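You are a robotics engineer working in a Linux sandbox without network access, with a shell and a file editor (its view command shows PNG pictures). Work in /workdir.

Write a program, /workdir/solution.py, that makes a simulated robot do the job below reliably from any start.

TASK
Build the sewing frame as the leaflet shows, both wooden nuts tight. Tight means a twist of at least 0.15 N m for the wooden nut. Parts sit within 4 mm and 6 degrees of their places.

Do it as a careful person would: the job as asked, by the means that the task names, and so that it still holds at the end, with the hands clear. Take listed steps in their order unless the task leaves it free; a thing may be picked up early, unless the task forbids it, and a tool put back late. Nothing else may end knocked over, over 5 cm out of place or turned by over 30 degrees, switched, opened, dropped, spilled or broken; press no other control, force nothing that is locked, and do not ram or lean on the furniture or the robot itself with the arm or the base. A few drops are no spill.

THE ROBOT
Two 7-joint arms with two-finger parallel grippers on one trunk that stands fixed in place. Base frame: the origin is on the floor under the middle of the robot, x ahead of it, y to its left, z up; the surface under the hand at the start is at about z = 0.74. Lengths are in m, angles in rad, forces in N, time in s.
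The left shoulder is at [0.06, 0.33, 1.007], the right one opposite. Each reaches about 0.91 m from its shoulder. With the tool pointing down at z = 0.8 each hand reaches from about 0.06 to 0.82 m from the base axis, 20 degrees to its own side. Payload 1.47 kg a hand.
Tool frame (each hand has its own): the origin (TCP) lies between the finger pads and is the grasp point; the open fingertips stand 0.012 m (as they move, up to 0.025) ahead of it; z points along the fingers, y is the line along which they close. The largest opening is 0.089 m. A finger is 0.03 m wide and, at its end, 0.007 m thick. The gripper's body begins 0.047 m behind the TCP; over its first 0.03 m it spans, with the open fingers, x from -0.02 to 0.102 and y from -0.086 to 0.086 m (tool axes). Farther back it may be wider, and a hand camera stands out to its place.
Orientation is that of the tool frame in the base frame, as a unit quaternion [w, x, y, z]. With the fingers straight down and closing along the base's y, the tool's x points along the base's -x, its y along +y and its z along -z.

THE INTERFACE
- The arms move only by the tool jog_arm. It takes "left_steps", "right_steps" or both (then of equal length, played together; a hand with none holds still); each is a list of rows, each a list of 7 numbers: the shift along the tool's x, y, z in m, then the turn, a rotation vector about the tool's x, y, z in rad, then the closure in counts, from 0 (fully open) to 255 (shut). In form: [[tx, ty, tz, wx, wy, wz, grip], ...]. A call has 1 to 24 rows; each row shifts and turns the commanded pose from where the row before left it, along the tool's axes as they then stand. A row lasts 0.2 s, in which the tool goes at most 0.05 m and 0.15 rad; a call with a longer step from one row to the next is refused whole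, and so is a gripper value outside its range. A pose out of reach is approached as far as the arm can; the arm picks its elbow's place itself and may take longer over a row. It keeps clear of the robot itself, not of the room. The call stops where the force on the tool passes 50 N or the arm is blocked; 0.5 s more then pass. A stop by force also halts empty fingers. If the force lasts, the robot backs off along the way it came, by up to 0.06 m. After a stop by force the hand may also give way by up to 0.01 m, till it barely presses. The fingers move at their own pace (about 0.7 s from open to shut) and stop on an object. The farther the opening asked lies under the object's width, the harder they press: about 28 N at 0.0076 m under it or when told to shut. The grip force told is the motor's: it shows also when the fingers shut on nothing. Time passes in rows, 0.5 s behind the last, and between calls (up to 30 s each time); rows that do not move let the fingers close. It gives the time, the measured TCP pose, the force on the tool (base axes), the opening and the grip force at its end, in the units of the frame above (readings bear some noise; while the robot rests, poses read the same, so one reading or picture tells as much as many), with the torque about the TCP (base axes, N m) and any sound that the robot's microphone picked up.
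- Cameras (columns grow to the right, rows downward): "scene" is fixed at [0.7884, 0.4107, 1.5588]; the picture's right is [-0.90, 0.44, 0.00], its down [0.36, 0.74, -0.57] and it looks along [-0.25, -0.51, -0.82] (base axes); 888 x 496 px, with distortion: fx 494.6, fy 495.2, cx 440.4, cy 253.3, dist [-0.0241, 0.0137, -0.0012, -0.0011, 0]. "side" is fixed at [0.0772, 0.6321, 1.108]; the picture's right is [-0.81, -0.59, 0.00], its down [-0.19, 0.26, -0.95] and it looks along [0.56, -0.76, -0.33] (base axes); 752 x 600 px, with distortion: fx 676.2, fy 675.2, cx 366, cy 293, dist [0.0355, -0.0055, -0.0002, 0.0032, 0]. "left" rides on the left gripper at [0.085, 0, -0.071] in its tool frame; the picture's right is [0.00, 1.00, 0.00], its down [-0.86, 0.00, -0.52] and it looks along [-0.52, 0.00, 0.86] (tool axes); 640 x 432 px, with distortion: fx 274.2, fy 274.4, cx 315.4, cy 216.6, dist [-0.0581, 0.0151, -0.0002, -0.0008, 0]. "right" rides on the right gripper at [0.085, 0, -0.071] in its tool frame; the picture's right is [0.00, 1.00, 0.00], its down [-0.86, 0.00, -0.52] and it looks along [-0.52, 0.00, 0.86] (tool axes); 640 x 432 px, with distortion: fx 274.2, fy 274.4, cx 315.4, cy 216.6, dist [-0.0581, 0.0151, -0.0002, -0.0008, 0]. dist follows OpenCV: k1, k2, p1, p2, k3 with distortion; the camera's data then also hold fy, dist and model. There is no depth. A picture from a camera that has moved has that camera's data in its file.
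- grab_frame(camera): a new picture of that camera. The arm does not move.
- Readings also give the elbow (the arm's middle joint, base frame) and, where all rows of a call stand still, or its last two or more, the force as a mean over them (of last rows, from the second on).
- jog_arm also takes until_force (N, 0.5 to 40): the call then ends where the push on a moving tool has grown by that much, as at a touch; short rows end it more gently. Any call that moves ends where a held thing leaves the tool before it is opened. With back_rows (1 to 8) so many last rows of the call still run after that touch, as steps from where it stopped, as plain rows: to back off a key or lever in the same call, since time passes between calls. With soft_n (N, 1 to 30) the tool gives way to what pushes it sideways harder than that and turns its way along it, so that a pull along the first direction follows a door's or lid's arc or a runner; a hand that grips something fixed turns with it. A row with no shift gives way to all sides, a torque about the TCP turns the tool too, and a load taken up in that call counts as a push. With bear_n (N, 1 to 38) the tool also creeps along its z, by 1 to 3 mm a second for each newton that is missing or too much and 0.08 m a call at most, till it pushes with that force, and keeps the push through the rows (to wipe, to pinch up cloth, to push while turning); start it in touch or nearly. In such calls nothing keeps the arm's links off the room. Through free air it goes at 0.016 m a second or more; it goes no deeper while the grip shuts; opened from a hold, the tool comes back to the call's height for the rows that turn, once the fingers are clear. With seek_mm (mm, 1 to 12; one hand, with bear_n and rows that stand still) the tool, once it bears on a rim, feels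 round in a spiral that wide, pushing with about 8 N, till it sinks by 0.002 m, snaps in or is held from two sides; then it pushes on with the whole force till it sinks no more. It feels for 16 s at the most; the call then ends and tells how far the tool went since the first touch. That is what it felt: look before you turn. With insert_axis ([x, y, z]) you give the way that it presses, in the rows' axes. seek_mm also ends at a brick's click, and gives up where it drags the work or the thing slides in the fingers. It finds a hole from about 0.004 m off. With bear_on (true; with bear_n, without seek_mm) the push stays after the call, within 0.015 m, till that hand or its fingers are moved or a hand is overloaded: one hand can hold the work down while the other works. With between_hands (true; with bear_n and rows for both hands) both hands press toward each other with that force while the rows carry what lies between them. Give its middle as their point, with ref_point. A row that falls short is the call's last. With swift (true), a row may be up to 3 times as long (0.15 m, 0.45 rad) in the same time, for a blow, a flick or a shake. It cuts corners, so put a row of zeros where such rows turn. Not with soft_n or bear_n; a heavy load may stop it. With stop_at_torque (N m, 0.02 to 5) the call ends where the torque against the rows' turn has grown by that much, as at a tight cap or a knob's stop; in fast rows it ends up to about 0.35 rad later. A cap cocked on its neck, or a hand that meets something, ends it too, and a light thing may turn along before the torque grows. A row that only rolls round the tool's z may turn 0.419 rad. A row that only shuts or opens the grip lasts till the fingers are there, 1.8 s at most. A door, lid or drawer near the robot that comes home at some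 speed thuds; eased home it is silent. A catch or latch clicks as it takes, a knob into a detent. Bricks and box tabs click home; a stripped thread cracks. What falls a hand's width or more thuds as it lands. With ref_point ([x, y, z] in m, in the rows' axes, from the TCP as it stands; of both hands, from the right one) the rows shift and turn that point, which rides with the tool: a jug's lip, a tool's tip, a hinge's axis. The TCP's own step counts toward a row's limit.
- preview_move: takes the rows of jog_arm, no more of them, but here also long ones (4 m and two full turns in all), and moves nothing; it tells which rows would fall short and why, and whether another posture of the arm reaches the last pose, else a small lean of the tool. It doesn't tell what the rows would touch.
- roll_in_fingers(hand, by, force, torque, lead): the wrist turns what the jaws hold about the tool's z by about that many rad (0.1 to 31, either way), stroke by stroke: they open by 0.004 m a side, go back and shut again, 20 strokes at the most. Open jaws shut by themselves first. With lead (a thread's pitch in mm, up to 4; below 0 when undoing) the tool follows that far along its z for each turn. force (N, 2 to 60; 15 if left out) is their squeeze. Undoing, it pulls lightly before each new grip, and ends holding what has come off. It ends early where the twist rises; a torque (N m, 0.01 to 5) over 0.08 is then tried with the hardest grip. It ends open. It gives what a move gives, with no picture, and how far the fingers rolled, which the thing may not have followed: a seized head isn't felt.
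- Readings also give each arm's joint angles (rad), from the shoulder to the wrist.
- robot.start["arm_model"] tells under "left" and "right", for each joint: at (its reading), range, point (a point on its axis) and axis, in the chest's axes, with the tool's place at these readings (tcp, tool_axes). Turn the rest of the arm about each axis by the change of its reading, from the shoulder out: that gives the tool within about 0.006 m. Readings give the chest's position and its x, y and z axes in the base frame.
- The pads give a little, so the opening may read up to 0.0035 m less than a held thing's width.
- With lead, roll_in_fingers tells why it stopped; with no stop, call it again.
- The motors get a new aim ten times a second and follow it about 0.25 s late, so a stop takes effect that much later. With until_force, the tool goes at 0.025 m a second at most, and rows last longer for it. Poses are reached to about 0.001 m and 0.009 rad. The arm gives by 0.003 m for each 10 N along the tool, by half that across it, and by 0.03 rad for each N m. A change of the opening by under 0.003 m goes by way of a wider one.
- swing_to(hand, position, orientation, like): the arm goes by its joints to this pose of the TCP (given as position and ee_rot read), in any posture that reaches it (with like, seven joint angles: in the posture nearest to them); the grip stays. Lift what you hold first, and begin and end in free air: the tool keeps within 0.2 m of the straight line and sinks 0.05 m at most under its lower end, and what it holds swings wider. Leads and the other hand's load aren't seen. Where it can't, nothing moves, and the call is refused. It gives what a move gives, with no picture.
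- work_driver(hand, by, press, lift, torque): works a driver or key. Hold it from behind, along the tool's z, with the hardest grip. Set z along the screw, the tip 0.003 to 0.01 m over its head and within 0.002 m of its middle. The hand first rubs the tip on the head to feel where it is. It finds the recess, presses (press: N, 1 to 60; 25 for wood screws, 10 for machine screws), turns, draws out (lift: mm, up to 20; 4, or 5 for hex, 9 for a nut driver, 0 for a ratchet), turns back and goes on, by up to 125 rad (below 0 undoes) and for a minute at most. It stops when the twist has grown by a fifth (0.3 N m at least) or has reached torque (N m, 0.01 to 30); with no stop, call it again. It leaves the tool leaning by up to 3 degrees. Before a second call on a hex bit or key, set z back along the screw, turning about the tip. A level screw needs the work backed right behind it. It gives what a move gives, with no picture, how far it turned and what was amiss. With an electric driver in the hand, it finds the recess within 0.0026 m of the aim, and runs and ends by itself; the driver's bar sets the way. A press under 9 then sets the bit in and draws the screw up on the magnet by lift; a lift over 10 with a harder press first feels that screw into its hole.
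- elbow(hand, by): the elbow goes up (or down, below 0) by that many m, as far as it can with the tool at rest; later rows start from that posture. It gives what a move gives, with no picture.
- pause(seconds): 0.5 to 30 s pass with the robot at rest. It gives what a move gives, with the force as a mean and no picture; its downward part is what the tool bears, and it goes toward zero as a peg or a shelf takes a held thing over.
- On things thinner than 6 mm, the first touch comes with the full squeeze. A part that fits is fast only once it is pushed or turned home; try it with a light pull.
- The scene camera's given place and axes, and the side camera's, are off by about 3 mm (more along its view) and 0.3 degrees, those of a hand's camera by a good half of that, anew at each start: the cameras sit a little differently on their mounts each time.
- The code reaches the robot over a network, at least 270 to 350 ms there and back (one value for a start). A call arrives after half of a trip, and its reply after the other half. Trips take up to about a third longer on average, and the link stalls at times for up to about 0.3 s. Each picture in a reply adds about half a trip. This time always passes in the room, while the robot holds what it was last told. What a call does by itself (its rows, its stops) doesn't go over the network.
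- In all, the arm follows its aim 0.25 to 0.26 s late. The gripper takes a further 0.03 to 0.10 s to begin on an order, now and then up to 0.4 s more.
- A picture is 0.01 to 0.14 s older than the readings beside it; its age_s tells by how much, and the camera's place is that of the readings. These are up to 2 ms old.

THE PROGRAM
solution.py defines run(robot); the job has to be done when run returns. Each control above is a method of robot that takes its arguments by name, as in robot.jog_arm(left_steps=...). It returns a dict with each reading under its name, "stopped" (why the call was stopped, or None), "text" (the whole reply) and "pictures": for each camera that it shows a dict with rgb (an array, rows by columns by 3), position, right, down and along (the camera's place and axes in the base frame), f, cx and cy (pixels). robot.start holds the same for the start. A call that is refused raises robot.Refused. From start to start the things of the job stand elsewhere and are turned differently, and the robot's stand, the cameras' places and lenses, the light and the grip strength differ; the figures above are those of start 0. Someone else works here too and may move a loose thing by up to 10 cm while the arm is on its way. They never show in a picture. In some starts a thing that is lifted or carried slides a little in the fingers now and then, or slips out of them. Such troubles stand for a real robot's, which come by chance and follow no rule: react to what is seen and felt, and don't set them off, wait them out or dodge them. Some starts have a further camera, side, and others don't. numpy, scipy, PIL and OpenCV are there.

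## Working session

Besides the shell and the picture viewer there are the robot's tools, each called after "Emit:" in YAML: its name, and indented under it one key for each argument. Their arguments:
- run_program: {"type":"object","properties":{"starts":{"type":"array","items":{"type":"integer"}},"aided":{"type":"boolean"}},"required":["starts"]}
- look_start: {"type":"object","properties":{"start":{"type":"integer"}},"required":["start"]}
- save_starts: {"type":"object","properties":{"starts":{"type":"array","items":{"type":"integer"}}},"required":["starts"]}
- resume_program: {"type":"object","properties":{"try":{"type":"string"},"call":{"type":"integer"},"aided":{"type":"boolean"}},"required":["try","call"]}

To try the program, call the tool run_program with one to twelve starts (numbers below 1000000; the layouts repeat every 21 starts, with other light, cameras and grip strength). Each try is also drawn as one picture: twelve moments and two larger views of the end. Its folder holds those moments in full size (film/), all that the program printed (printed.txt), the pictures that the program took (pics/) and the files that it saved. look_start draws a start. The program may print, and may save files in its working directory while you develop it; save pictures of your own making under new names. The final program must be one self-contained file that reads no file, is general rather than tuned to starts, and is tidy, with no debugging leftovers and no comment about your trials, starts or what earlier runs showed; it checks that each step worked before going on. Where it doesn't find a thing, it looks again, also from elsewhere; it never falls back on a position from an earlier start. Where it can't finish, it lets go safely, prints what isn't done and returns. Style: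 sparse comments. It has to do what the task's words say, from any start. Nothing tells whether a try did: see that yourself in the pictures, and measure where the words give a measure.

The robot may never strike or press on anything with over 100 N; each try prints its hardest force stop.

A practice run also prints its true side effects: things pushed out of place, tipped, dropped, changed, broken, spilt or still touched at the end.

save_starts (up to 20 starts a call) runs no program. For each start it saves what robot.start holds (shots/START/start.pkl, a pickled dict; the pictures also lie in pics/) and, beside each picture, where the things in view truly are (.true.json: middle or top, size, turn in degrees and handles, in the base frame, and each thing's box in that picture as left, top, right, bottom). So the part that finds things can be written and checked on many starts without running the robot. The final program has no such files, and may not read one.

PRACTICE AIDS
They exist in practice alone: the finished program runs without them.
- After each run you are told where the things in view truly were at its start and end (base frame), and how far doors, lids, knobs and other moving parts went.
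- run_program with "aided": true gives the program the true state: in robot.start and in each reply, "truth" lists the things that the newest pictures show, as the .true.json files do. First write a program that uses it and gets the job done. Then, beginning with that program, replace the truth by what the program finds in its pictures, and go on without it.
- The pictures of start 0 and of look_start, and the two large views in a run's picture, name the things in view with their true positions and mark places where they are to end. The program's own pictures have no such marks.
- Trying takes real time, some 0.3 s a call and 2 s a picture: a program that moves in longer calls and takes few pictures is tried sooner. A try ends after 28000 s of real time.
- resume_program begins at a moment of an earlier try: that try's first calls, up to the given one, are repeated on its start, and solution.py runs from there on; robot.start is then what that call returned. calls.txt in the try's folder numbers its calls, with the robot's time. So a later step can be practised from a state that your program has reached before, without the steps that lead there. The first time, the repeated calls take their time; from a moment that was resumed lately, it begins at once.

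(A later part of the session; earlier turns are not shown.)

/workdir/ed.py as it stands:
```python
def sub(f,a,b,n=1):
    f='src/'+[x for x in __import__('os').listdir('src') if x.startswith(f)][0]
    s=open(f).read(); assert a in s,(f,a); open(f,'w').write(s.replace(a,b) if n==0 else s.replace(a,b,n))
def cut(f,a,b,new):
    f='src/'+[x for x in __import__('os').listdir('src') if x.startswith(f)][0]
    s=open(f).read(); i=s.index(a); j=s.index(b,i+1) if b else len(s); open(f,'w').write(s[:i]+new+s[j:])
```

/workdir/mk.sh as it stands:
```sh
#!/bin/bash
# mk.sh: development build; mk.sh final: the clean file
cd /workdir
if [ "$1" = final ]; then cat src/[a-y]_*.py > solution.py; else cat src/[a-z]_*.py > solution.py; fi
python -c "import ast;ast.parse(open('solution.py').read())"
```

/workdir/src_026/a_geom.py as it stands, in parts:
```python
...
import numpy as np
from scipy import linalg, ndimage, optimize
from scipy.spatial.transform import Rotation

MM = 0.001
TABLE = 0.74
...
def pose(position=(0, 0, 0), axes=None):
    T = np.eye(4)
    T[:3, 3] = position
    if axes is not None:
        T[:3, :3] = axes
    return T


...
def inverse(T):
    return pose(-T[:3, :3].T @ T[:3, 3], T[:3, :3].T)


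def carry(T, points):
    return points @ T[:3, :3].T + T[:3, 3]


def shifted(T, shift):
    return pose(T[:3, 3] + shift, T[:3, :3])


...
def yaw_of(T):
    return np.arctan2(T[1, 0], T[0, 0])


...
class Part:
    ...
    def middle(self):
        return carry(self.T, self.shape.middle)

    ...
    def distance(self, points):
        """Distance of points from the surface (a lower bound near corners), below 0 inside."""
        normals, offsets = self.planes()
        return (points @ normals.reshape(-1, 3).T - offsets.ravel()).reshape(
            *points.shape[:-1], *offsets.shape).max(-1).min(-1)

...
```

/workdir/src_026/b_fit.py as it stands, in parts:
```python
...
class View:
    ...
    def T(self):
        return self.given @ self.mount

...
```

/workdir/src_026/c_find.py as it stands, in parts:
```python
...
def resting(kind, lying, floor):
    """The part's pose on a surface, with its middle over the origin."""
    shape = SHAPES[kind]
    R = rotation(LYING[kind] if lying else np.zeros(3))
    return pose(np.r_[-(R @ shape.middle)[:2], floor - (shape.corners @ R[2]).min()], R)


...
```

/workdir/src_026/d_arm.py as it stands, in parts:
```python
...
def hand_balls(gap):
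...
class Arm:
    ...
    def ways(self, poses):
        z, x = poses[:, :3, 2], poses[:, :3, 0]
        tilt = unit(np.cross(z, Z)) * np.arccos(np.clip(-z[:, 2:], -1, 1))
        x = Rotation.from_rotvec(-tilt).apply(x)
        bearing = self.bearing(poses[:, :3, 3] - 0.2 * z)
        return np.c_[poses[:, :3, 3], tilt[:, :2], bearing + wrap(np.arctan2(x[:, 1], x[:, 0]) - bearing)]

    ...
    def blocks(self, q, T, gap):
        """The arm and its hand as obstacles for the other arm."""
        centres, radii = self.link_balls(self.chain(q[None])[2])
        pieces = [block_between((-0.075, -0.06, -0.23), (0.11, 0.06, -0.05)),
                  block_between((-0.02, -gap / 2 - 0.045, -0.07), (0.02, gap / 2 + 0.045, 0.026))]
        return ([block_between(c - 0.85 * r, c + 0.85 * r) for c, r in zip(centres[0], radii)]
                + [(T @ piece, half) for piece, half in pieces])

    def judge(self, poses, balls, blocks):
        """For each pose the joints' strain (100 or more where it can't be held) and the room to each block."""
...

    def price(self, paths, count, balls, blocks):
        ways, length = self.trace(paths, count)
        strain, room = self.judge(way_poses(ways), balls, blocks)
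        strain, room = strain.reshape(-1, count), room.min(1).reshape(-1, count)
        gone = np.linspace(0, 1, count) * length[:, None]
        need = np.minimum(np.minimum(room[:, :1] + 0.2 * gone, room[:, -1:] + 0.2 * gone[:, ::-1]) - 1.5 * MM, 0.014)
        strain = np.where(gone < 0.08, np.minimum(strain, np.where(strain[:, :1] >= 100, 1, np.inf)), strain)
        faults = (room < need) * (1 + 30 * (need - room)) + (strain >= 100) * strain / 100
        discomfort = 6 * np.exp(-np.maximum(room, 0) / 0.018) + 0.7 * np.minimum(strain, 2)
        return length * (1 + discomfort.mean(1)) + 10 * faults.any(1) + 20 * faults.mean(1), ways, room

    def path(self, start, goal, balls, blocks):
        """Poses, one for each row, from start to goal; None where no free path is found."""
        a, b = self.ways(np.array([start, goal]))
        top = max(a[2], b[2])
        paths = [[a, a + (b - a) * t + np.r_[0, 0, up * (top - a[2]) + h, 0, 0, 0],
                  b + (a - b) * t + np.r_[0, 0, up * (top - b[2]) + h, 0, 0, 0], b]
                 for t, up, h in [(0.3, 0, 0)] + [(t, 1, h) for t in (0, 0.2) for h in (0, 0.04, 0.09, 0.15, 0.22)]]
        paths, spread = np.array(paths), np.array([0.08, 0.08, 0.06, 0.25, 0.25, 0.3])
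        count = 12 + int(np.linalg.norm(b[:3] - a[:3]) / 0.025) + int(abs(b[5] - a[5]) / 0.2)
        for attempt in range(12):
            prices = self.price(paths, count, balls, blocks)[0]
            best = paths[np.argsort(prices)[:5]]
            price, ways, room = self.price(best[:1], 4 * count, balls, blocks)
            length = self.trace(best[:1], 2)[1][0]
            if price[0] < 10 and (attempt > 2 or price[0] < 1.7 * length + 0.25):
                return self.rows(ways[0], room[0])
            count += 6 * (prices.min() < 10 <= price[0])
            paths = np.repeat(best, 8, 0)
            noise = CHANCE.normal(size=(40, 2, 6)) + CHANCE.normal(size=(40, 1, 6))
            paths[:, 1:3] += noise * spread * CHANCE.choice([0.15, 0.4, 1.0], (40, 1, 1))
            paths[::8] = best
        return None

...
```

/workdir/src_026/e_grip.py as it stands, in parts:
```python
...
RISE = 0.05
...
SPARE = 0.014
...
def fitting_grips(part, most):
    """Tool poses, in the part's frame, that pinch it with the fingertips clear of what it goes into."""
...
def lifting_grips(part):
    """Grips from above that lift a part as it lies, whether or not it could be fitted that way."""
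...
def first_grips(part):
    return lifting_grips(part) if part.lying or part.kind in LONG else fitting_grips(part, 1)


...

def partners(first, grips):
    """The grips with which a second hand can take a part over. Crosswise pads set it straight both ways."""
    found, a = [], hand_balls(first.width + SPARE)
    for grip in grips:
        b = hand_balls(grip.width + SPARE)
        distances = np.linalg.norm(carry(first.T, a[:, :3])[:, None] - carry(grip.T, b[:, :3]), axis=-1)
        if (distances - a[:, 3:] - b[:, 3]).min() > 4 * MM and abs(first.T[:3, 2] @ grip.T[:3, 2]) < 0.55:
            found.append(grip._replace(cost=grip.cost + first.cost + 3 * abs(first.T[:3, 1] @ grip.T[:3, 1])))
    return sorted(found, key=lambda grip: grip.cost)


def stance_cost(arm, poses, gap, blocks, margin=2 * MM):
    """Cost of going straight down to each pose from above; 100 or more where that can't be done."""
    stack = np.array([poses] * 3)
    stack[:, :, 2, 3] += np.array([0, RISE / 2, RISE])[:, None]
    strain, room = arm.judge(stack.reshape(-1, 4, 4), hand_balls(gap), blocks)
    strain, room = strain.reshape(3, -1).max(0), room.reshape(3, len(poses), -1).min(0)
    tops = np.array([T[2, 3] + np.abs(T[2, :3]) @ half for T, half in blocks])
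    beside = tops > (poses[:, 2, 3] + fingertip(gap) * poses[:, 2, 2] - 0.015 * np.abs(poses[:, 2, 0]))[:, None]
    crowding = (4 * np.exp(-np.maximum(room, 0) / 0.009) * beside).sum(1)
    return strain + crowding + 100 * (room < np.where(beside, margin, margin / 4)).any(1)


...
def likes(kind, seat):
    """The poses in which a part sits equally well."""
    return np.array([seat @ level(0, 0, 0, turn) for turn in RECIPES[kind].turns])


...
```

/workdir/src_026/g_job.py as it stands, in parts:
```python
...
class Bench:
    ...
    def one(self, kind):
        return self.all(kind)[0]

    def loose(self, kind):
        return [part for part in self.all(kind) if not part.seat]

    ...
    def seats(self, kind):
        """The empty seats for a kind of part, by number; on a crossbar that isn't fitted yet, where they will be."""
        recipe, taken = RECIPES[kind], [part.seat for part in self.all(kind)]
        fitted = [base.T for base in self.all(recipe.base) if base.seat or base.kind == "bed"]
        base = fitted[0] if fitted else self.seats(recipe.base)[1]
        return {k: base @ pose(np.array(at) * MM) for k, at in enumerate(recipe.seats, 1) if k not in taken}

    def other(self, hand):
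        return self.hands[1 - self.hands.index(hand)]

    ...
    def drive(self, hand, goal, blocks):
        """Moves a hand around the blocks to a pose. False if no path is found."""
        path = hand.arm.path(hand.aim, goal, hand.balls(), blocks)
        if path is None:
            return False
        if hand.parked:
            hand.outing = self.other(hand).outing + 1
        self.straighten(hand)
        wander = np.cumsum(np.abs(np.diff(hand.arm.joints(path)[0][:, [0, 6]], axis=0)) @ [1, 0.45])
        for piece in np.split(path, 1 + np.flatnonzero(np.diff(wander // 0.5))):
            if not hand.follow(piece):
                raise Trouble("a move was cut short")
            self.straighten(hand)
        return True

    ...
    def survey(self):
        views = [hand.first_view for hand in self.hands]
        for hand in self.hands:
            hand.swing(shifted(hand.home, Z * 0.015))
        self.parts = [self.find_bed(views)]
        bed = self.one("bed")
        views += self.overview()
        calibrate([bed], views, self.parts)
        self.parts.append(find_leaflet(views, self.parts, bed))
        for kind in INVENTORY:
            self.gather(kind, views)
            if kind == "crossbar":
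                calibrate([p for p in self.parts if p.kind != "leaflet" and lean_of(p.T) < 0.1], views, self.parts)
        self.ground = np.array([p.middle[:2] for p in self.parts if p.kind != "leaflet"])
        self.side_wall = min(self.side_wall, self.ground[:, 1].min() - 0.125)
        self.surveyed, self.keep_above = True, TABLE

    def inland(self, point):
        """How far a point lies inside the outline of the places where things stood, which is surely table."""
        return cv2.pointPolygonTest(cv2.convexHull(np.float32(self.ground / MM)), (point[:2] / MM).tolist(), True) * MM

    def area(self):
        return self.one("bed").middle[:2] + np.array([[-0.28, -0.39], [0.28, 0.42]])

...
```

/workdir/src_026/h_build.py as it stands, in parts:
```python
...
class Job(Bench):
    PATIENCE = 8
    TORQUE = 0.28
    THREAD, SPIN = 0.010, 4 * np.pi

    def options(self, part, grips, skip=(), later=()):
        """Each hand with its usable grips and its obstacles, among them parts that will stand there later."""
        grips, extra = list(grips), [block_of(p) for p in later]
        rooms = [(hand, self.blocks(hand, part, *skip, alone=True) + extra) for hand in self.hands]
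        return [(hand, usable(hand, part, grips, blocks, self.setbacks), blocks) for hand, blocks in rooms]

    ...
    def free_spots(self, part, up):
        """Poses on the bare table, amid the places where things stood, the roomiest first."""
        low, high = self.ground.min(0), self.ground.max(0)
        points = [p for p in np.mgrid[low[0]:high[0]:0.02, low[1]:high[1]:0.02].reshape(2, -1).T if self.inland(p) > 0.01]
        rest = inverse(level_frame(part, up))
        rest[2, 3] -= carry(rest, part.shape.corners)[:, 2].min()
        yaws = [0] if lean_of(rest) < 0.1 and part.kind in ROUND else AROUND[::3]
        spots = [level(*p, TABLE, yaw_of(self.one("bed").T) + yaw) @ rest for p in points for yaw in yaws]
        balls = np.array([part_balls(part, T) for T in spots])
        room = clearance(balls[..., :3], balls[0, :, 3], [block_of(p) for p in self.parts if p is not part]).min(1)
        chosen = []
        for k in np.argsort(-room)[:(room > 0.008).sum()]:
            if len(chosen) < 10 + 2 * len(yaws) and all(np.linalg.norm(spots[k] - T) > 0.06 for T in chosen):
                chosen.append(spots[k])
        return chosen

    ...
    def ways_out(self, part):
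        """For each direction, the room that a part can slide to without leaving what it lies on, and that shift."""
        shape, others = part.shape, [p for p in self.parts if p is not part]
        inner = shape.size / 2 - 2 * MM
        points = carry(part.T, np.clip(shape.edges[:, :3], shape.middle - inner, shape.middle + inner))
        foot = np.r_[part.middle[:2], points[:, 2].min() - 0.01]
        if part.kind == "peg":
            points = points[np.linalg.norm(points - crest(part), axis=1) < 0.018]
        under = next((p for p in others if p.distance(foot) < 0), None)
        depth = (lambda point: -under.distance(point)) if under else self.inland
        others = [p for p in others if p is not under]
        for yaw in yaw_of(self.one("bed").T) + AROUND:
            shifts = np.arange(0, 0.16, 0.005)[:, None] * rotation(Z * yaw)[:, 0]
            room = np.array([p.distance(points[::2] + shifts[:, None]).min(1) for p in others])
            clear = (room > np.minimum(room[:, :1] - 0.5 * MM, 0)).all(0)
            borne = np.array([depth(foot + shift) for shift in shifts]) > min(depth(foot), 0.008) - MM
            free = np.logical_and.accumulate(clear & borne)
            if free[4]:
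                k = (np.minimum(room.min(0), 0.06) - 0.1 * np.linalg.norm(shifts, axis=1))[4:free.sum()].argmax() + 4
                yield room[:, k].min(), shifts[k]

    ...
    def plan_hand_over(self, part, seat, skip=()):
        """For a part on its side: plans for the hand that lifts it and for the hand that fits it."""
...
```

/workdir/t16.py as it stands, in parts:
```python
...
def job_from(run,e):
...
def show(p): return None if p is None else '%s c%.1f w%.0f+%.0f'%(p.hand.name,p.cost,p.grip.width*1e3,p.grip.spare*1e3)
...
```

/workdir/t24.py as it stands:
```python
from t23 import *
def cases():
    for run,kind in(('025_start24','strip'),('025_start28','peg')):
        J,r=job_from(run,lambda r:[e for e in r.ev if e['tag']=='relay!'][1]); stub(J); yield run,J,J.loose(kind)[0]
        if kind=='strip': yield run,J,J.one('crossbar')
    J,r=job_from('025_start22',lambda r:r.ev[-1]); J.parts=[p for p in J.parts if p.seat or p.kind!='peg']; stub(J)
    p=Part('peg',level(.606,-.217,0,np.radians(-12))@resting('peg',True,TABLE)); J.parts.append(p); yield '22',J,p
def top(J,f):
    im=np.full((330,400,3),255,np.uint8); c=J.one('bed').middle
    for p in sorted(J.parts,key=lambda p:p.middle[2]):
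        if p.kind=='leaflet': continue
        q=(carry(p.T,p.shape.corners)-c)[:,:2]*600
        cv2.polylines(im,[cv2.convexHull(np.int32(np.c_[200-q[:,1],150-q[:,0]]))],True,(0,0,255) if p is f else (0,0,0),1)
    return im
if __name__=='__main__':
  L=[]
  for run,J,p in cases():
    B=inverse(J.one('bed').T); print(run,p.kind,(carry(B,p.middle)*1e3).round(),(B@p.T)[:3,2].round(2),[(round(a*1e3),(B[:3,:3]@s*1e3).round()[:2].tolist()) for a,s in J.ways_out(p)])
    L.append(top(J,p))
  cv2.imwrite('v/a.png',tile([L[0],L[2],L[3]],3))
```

```bash
cd /workdir; export OMP_NUM_THREADS=1 OPENBLAS_NUM_THREADS=1; cat t25.py; cat > t29.py <<'E'
from t24 import *
J,r=job_from('026_start68',lambda r:[e for e in r.ev if e['tag']=='relay'][-1])
p=[q for q in J.loose('peg') if q.middle[2]>0.78][0]; B=inverse(J.one('bed').T); print(carry(B,p.middle),p.T[:3,2],J.one('bed').middle, yaw_of(J.one('bed').T))
for hand in J.hands:
    G=list(first_grips(p)); blocks=J.blocks(hand,p,alone=True); names=['keep','wall','base']+['arm']*len(J.other(hand).blocks_at_home)+[q.kind for q in J.parts if q is not p]
    P=np.array([p.T@g.T for g in G]); stack=np.array([P]*3); stack[:,:,2,3]+=np.array([0,RISE/2,RISE])[:,None]
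    s,room=hand.arm.judge(stack.reshape(-1,4,4),hand_balls(0.024),blocks); s=s.reshape(3,-1).max(0); room=room.reshape(3,len(P),-1).min(0)
    k=np.argsort(-room.min(1)+ (s>=100))[:4]
    for i in k: print(hand.name,round(s[i],1),round(room[i].min()*1e3,1),names[room[i].argmin()],P[i][:3,2].round(2),P[i][:3,0].round(2))
E
python t29.py
```

```text
from t24 import *
def why(J,h,p,P,gap,n=3,rise=(0,.025,.05)):
    bl=J.blocks(h,p,alone=True); names=['table','wall','post']+['arm']*11+[q.kind for q in J.parts if q is not p]
    S=[h.arm.judge(np.array([shifted(T,Z*z) for T in P]),hand_balls(gap),bl) for z in rise]
    st=np.max([s for s,_ in S],0); ro=np.min([r for _,r in S],0)
    for k in np.argsort(-(ro.min(1)-0.003*(ro.min(1)==0))+(st>=100))[:n]: print('  ',h.name,P[k][:3,2].round(2),P[k][:3,0].round(1),round(st[k],1),[(names[j],round(ro[k,j]*1e3,1)) for j in np.argsort(ro[k])[:3]])
for run,J,p in cases():
    if p.kind=='crossbar':
        G=list(first_grips(p)); print(len(G),{g.width for g in G})
        for h in J.hands: why(J,h,p,np.array([p.T@g.T for g in G if g.width<.04]),0.035)
    if '28' in run:
        for h in J.hands: why(J,h,p,pressing_poses(h.arm,p),0); why(J,h,p,pressing_poses(h.arm,p),0,2,(0,.015))
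[-0.03353371  0.00455547  0.05417685] [0.02341088 0.02383344 0.99944179] [ 0.65079151 -0.09000622  0.755     ] -1.5485207596184023
left 0.2 -20.2 crossbar [ 0.62 -0.02 -0.78] [0.78 0.01 0.62]
left 0.2 -20.2 crossbar [ 0.62 -0.02 -0.78] [-0.78 -0.01 -0.62]
left 0.0 -26.4 crossbar [ 0.6   0.15 -0.78] [-0.75 -0.21 -0.62]
left 0.0 -26.4 crossbar [ 0.6   0.15 -0.78] [0.75 0.21 0.62]
right 1.0 -3.8 crossbar [-0.2  -0.02 -0.98] [ 0.98 -0.01 -0.2 ]
right 1.6 -8.0 crossbar [-0.19  0.02 -0.98] [-0.95  0.26  0.19]
right 0.7 -10.1 crossbar [-0.19  0.02 -0.98] [ 0.95 -0.26 -0.19]
right 0.9 -15.1 crossbar [-0.17  0.06 -0.98] [-0.85  0.5   0.18]
```

```bash
cd /workdir; export OMP_NUM_THREADS=1 OPENBLAS_NUM_THREADS=1; cat ed.py; cat > e31.py <<'E'
from ed import *
sub('a','from scipy import linalg, ndimage, optimize\n','from scipy import linalg, ndimage, optimize, spatial\n')
sub('d','def price(self, paths, count, balls, blocks):','def price(self, paths, count, balls, blocks, risk):')
sub('d','+ 0.7 * np.minimum(strain, 2)\n','+ 0.7 * np.minimum(strain, 2) + risk(ways)\n')
sub('d','def path(self, start, goal, balls, blocks):','def path(self, start, goal, balls, blocks, risk):')
sub('d','self.price(paths, count, balls, blocks)[0]','self.price(paths, count, balls, blocks, risk)[0]')
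sub('d','self.price(best[:1], 4 * count, balls, blocks)','self.price(best[:1], 4 * count, balls, blocks, risk)')
sub('g','''        """Moves a hand around the blocks to a pose. False if no path is found."""
        path = hand.arm.path(hand.aim, goal, hand.balls(), blocks)
''','''        """Moves a hand around the blocks to a pose, keeping its load over the table. False if no path is found."""
        def risk(points):
            return 150 * np.clip(-self.inland(points), 0, 0.1) if hand.load else 0

        path = hand.arm.path(hand.aim, goal, hand.balls(), blocks, risk)
''')
sub('g','''        self.ground = np.array([p.middle[:2] for p in self.parts if p.kind != "leaflet"])
''','''        stands = [p.middle for p in self.parts if p.kind != "leaflet"]
        self.ground = np.vstack([stands, carry(bed.T, bed.shape.corners)])[:, :2]
''')
cut('g','    def inland(self, point):','    def area(self):','''    def inland(self, points):
        """How far points lie inside the outline of the places where things stood, which is surely table."""
        sides = spatial.ConvexHull(self.ground).equations
        return -(points[..., :2] @ sides[:, :2].T + sides[:, 2]).max(-1)

''')
sub('h','''        points = [p for p in np.mgrid[low[0]:high[0]:0.02, low[1]:high[1]:0.02].reshape(2, -1).T if self.inland(p) > 0.01]
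''','''        points = np.mgrid[low[0]:high[0]:0.02, low[1]:high[1]:0.02].reshape(2, -1).T
        points = points[self.inland(points) > 0.01]
''')
sub('h','''        depth = (lambda point: -under.distance(point)) if under else self.inland
''','''        depth = (lambda at: -under.distance(at)) if under else self.inland
''')
sub('h','np.array([depth(foot + shift) for shift in shifts]) >','depth(foot + shifts) >')
cut('e','def partners(first, grips):','def stance_cost(','''def partners(first, grips):
    """The grips with which a second hand can take a part over. Crosswise pads set it straight both ways."""
    def body(grip):
        balls = np.vstack([hand_balls(grip.width), hand_balls(grip.width + SPARE)])
        return carry(grip.T, balls[:, :3]), balls[:, 3]

    (a, radii), found = body(first), []
    for grip in grips:
        if abs(first.T[:3, 2] @ grip.T[:3, 2]) < 0.55:
            b, sizes = body(grip)
            if (spatial.distance.cdist(a, b) - radii[:, None] - sizes).min() > 4 * MM:
                found.append(grip._replace(cost=grip.cost + first.cost + 3 * abs(first.T[:3, 1] @ grip.T[:3, 1])))
    return sorted(found, key=lambda grip: grip.cost)


''')
sub('h','PATIENCE = 8','PATIENCE = 10')
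E
python e31.py; python t16.py
```

```text
def sub(f,a,b,n=1):
    f='src/'+[x for x in __import__('os').listdir('src') if x.startswith(f)][0]
    s=open(f).read(); assert a in s,(f,a); open(f,'w').write(s.replace(a,b) if n==0 else s.replace(a,b,n))
def cut(f,a,b,new):
    f='src/'+[x for x in __import__('os').listdir('src') if x.startswith(f)][0]
    s=open(f).read(); i=s.index(a); j=s.index(b,i+1) if b else len(s); open(f,'w').write(s[:i]+new+s[j:])
right c9.2 w30+5 0.09810566902160645
019_start3 strip 6 ['right c1.4 w14+14 M0.85', 'right c4.0 w14+14 M0.85'] 1.2s
019_start3 upright 2 [None] 0.5s
019_start3 key 26 [None, None, None, None, None, None] 0.5s
019_start3 peg 26 ['right c0.9 w16+14 M0.90', 'left c1.6 w16+14 M0.96', 'right c1.2 w16+14 M0.90', 'right c1.6 w16+14 M0.90', 'right c2.9 w16+14 M0.90', 'right c1.4 w16+14 M0.90'] 4.1s
019_start4 strip 26 ['left c0.9 w14+14 M0.84', 'left c1.8 w14+14 M0.84', 'right c4.1 w14+14 M0.83', 'left c0.8 w14+14 M0.91', 'left c4.4 w14+14 M0.85', 'left c1.0 w14+14 M0.84'] 1.8s
019_start4 upright 12 ['left c1.1 w11+14 M0.86', 'left c0.9 w11+14 M0.86', 'left c1.2 w11+14 M0.86'] 1.4s
019_start4 key 26 ['left c1.0 w5+14 M0.90', 'left c0.5 w5+14 M0.90', None, 'left c3.1 w5+14 M0.83', 'left c1.9 w5+14 M0.90', None] 1.0s
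019_start4 peg 26 ['right c0.5 w16+14 M0.91', 'left c0.5 w16+14 M0.84', 'left c0.7 w16+14 M0.84', 'left c0.3 w16+14 M0.84', 'left c0.7 w16+14 M0.84', 'left c1.3 w16+14 M0.84'] 2.5s
019_start8 strip 15 ['left c1.6 w14+14 M0.83', 'left c2.9 w14+14 M0.83', 'left c1.6 w14+14 M0.83'] 1.2s
019_start8 upright 11 ['left c0.8 w11+14 M0.86', 'left c2.4 w11+14 M0.85', 'left c7.4 w11+14 M0.87'] 1.6s
019_start8 key 26 ['left c2.1 w5+14 M0.85', 'left c1.4 w5+14 M0.85', 'left c3.5 w5+14 M0.83', 'left c1.3 w5+14 M0.85', 'left c0.9 w5+14 M0.85', None] 1.2s
019_start8 peg 26 ['left c0.9 w16+14 M0.84', 'left c0.6 w16+14 M0.84', 'left c0.7 w16+14 M0.84', 'right c0.4 w16+14 M0.90', 'left c3.3 w16+14 M0.96', 'left c0.7 w16+14 M0.84'] 2.5s
```

```bash
cd /workdir; export OMP_NUM_THREADS=1 OPENBLAS_NUM_THREADS=1; cat > t29.py <<'E'
from t24 import *
J,r=job_from('019_start3',lambda r:[e for e in r.ev if e['tag']=='survey'][0])
part=J.one('key'); part.T=resting('key',True,TABLE); spots=J.free_spots(part,part.T[2,:3]); part.T=spots[0]
seated=Part('key',J.seats('key')[1]); finals=list(fitting_grips(seated,0.8))
for g in lifting_grips(part):
    P=partners(g,finals)
    if P: print((g.T[:3,3]*1e3).round(),g.T[:3,2].round(2),g.T[:3,0].round(1),g.width,round(g.cost,1),len(P),[(round(p.width*1e3),round(np.degrees(np.arcsin(p.T[2,0])))) for p in P][:8])
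for k in (1,2,3): print([show(J.plan_hand_over(Part('key',T),J.seats('key')[k],[part])[1]) for T in spots[::5]])
E
python t29.py
```

```text
[ 0. 24.  8.] [ 0. -1.  0.] [0. 0. 1.] 0.026 0.1 7 [(5, -30), (5, -30), (5, 40), (5, -40), (5, 40), (5, -40), (26, 30)]
[ 0. 24.  8.] [ 0. -1.  0.] [ 0.  0. -1.] 0.026 0.1 7 [(5, -30), (5, -30), (5, 40), (5, -40), (5, 40), (5, -40), (26, 30)]
[ 0. 24.  5.] [ 0. -1.  0.] [0. 0. 1.] 0.026 0.1 11 [(5, 30), (5, -30), (5, 30), (5, -30), (5, 40), (5, -40), (5, 40), (5, -40)]
[ 0. 24.  5.] [ 0. -1.  0.] [ 0.  0. -1.] 0.026 0.1 11 [(5, 30), (5, -30), (5, 30), (5, -30), (5, 40), (5, -40), (5, 40), (5, -40)]
[ 0. 24.  1.] [ 0. -1.  0.] [0. 0. 1.] 0.026 0.1 26 [(5, 0), (5, 0), (5, 10), (5, -10), (5, 10), (5, -10), (5, 20), (5, -20)]
[ 0. 24.  1.] [ 0. -1.  0.] [ 0.  0. -1.] 0.026 0.1 30 [(5, 0), (5, 0), (5, 10), (5, -10), (5, 10), (5, -10), (5, 20), (5, -20)]
[None, None, None, None, None, None]
[None, None, None, None, None, None]
[None, None, None, None, None, None]
```

```bash
cd /workdir; export OMP_NUM_THREADS=1 OPENBLAS_NUM_THREADS=1; cat >> t29.py <<'E'
print()
seat=J.seats('key')[1]
for hand,grips,blocks in J.options(part,lifting_grips(part)):
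    print(hand.name,len(grips),[(round(g.cost,1),round(g.T[2,3]*1e3),round(g.spare*1e3)) for g in grips if partners(g,finals)][:12])
    print([(round(g.width*1e3),round(np.degrees(np.arcsin(g.T[2,0]))),round(float(stance_cost(hand.arm,likes('key',seat)@g.T,g.width+SPARE,blocks).min()),1)) for g in finals][:18])
print(part.middle,[(p.kind,round(p.distance(seat[:3,3])*1e3)) for p in J.parts if p.distance(seat[:3,3])<0.08])
E
python t29.py | tail -5
```

```text
left 0 []
[(5, 0, 241.0), (5, 10, 183.3), (5, -10, 180.7), (5, 20, 107.3), (5, -20, 107.5), (5, 30, 0.6), (5, -30, 0.8), (5, 40, 0.8), (5, -40, 0.8), (5, 0, 241.0), (5, 10, 183.3), (5, -10, 180.7), (5, 20, 107.3), (5, -20, 107.5), (5, 30, 0.6), (5, -30, 0.8), (5, 40, 0.8), (5, -40, 0.8)]
right 0 []
[(5, 0, 0.4), (5, 10, 0.1), (5, -10, 0.2), (5, 20, 0.1), (5, -20, 0.1), (5, 30, 0.1), (5, -30, 0.1), (5, 40, 0.2), (5, -40, 0.1), (5, 0, 0.4), (5, 10, 0.1), (5, -10, 0.2), (5, 20, 0.1), (5, -20, 0.1), (5, 30, 0.1), (5, -30, 0.1), (5, 40, 0.2), (5, -40, 0.1)]
[0.63032703 0.14185037 0.7425    ] [('bed', -14), ('crossbar', 74)]
```

```bash
cd /workdir; export OMP_NUM_THREADS=1 OPENBLAS_NUM_THREADS=1; cat >> t24.py <<'E'
def why(J,h,p,P,gap,n=3,rise=(0,.025,.05)):
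    bl=J.blocks(h,p,alone=True); names=['table','wall','post']+['arm']*11+[q.kind for q in J.parts if q is not p]
    S=[h.arm.judge(np.array([shifted(T,Z*z) for T in P]),hand_balls(gap),bl) for z in rise]
    st=np.max([s for s,_ in S],0); ro=np.min([r for _,r in S],0)
    for k in np.argsort(-ro.min(1)+(st>=100))[:n]: print('  ',h.name,P[k][:3,2].round(2),P[k][:3,0].round(1),round(st[k],1),[(names[j],round(ro[k,j]*1e3,1)) for j in np.argsort(ro[k])[:3]])
E
cat > t29.py <<'E'
from t24 import *
J,r=job_from('019_start3',lambda r:[e for e in r.ev if e['tag']=='survey'][0])
part=J.one('key'); part.T=resting('key',True,TABLE); spots=J.free_spots(part,part.T[2,:3]); part.T=spots[0]
print([(T[:2,3]*1e3).round().tolist() for T in spots[::3]])
for h in J.hands: why(J,h,part,np.array([part.T@g.T for g in lifting_grips(part)]),0.031)
cv2.imwrite('v/a.png',top(J,part))
E
python t29.py
```

```text
[[617.0, 155.0], [637.0, 128.0], [570.0, -57.0], [649.0, 142.0], [570.0, -99.0], [611.0, 62.0], [709.0, 162.0], [570.0, -217.0], [644.0, 48.0]]
   left [ 0.  0. -1.] [ 0.7 -0.7  0. ] 0.0 [('upright', np.float64(-8.7)), ('table', np.float64(1.6)), ('book', np.float64(16.3))]
   left [ 0.  0. -1.] [ 0.7 -0.7  0. ] 0.0 [('upright', np.float64(-10.7)), ('table', np.float64(1.6)), ('book', np.float64(15.8))]
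   left [ 0.  0. -1.] [ 0.7 -0.7  0. ] 0.0 [('upright', np.float64(-12.4)), ('table', np.float64(1.6)), ('book', np.float64(15.8))]
   right [ 0.  0. -1.] [ 0.7 -0.7  0. ] 175.1 [('upright', np.float64(-28.7)), ('table', np.float64(1.6)), ('book', np.float64(15.8))]
   right [ 0.  0. -1.] [-0.7  0.7  0. ] 173.6 [('upright', np.float64(-28.8)), ('table', np.float64(1.6)), ('book', np.float64(15.8))]
   right [ 0.  0. -1.] [-0.7  0.7  0. ] 182.5 [('upright', np.float64(-29.6)), ('table', np.float64(1.6)), ('book', np.float64(16.3))]
```

View /workdir/v/a.png

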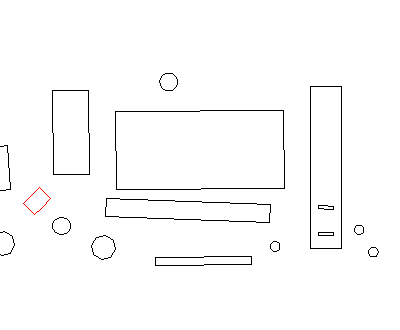

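```bash
cd /workdir; ./mk.sh final; cp -r src src_027; wc solution.py
```

```text
  2026  12744 101549 solution.py
```

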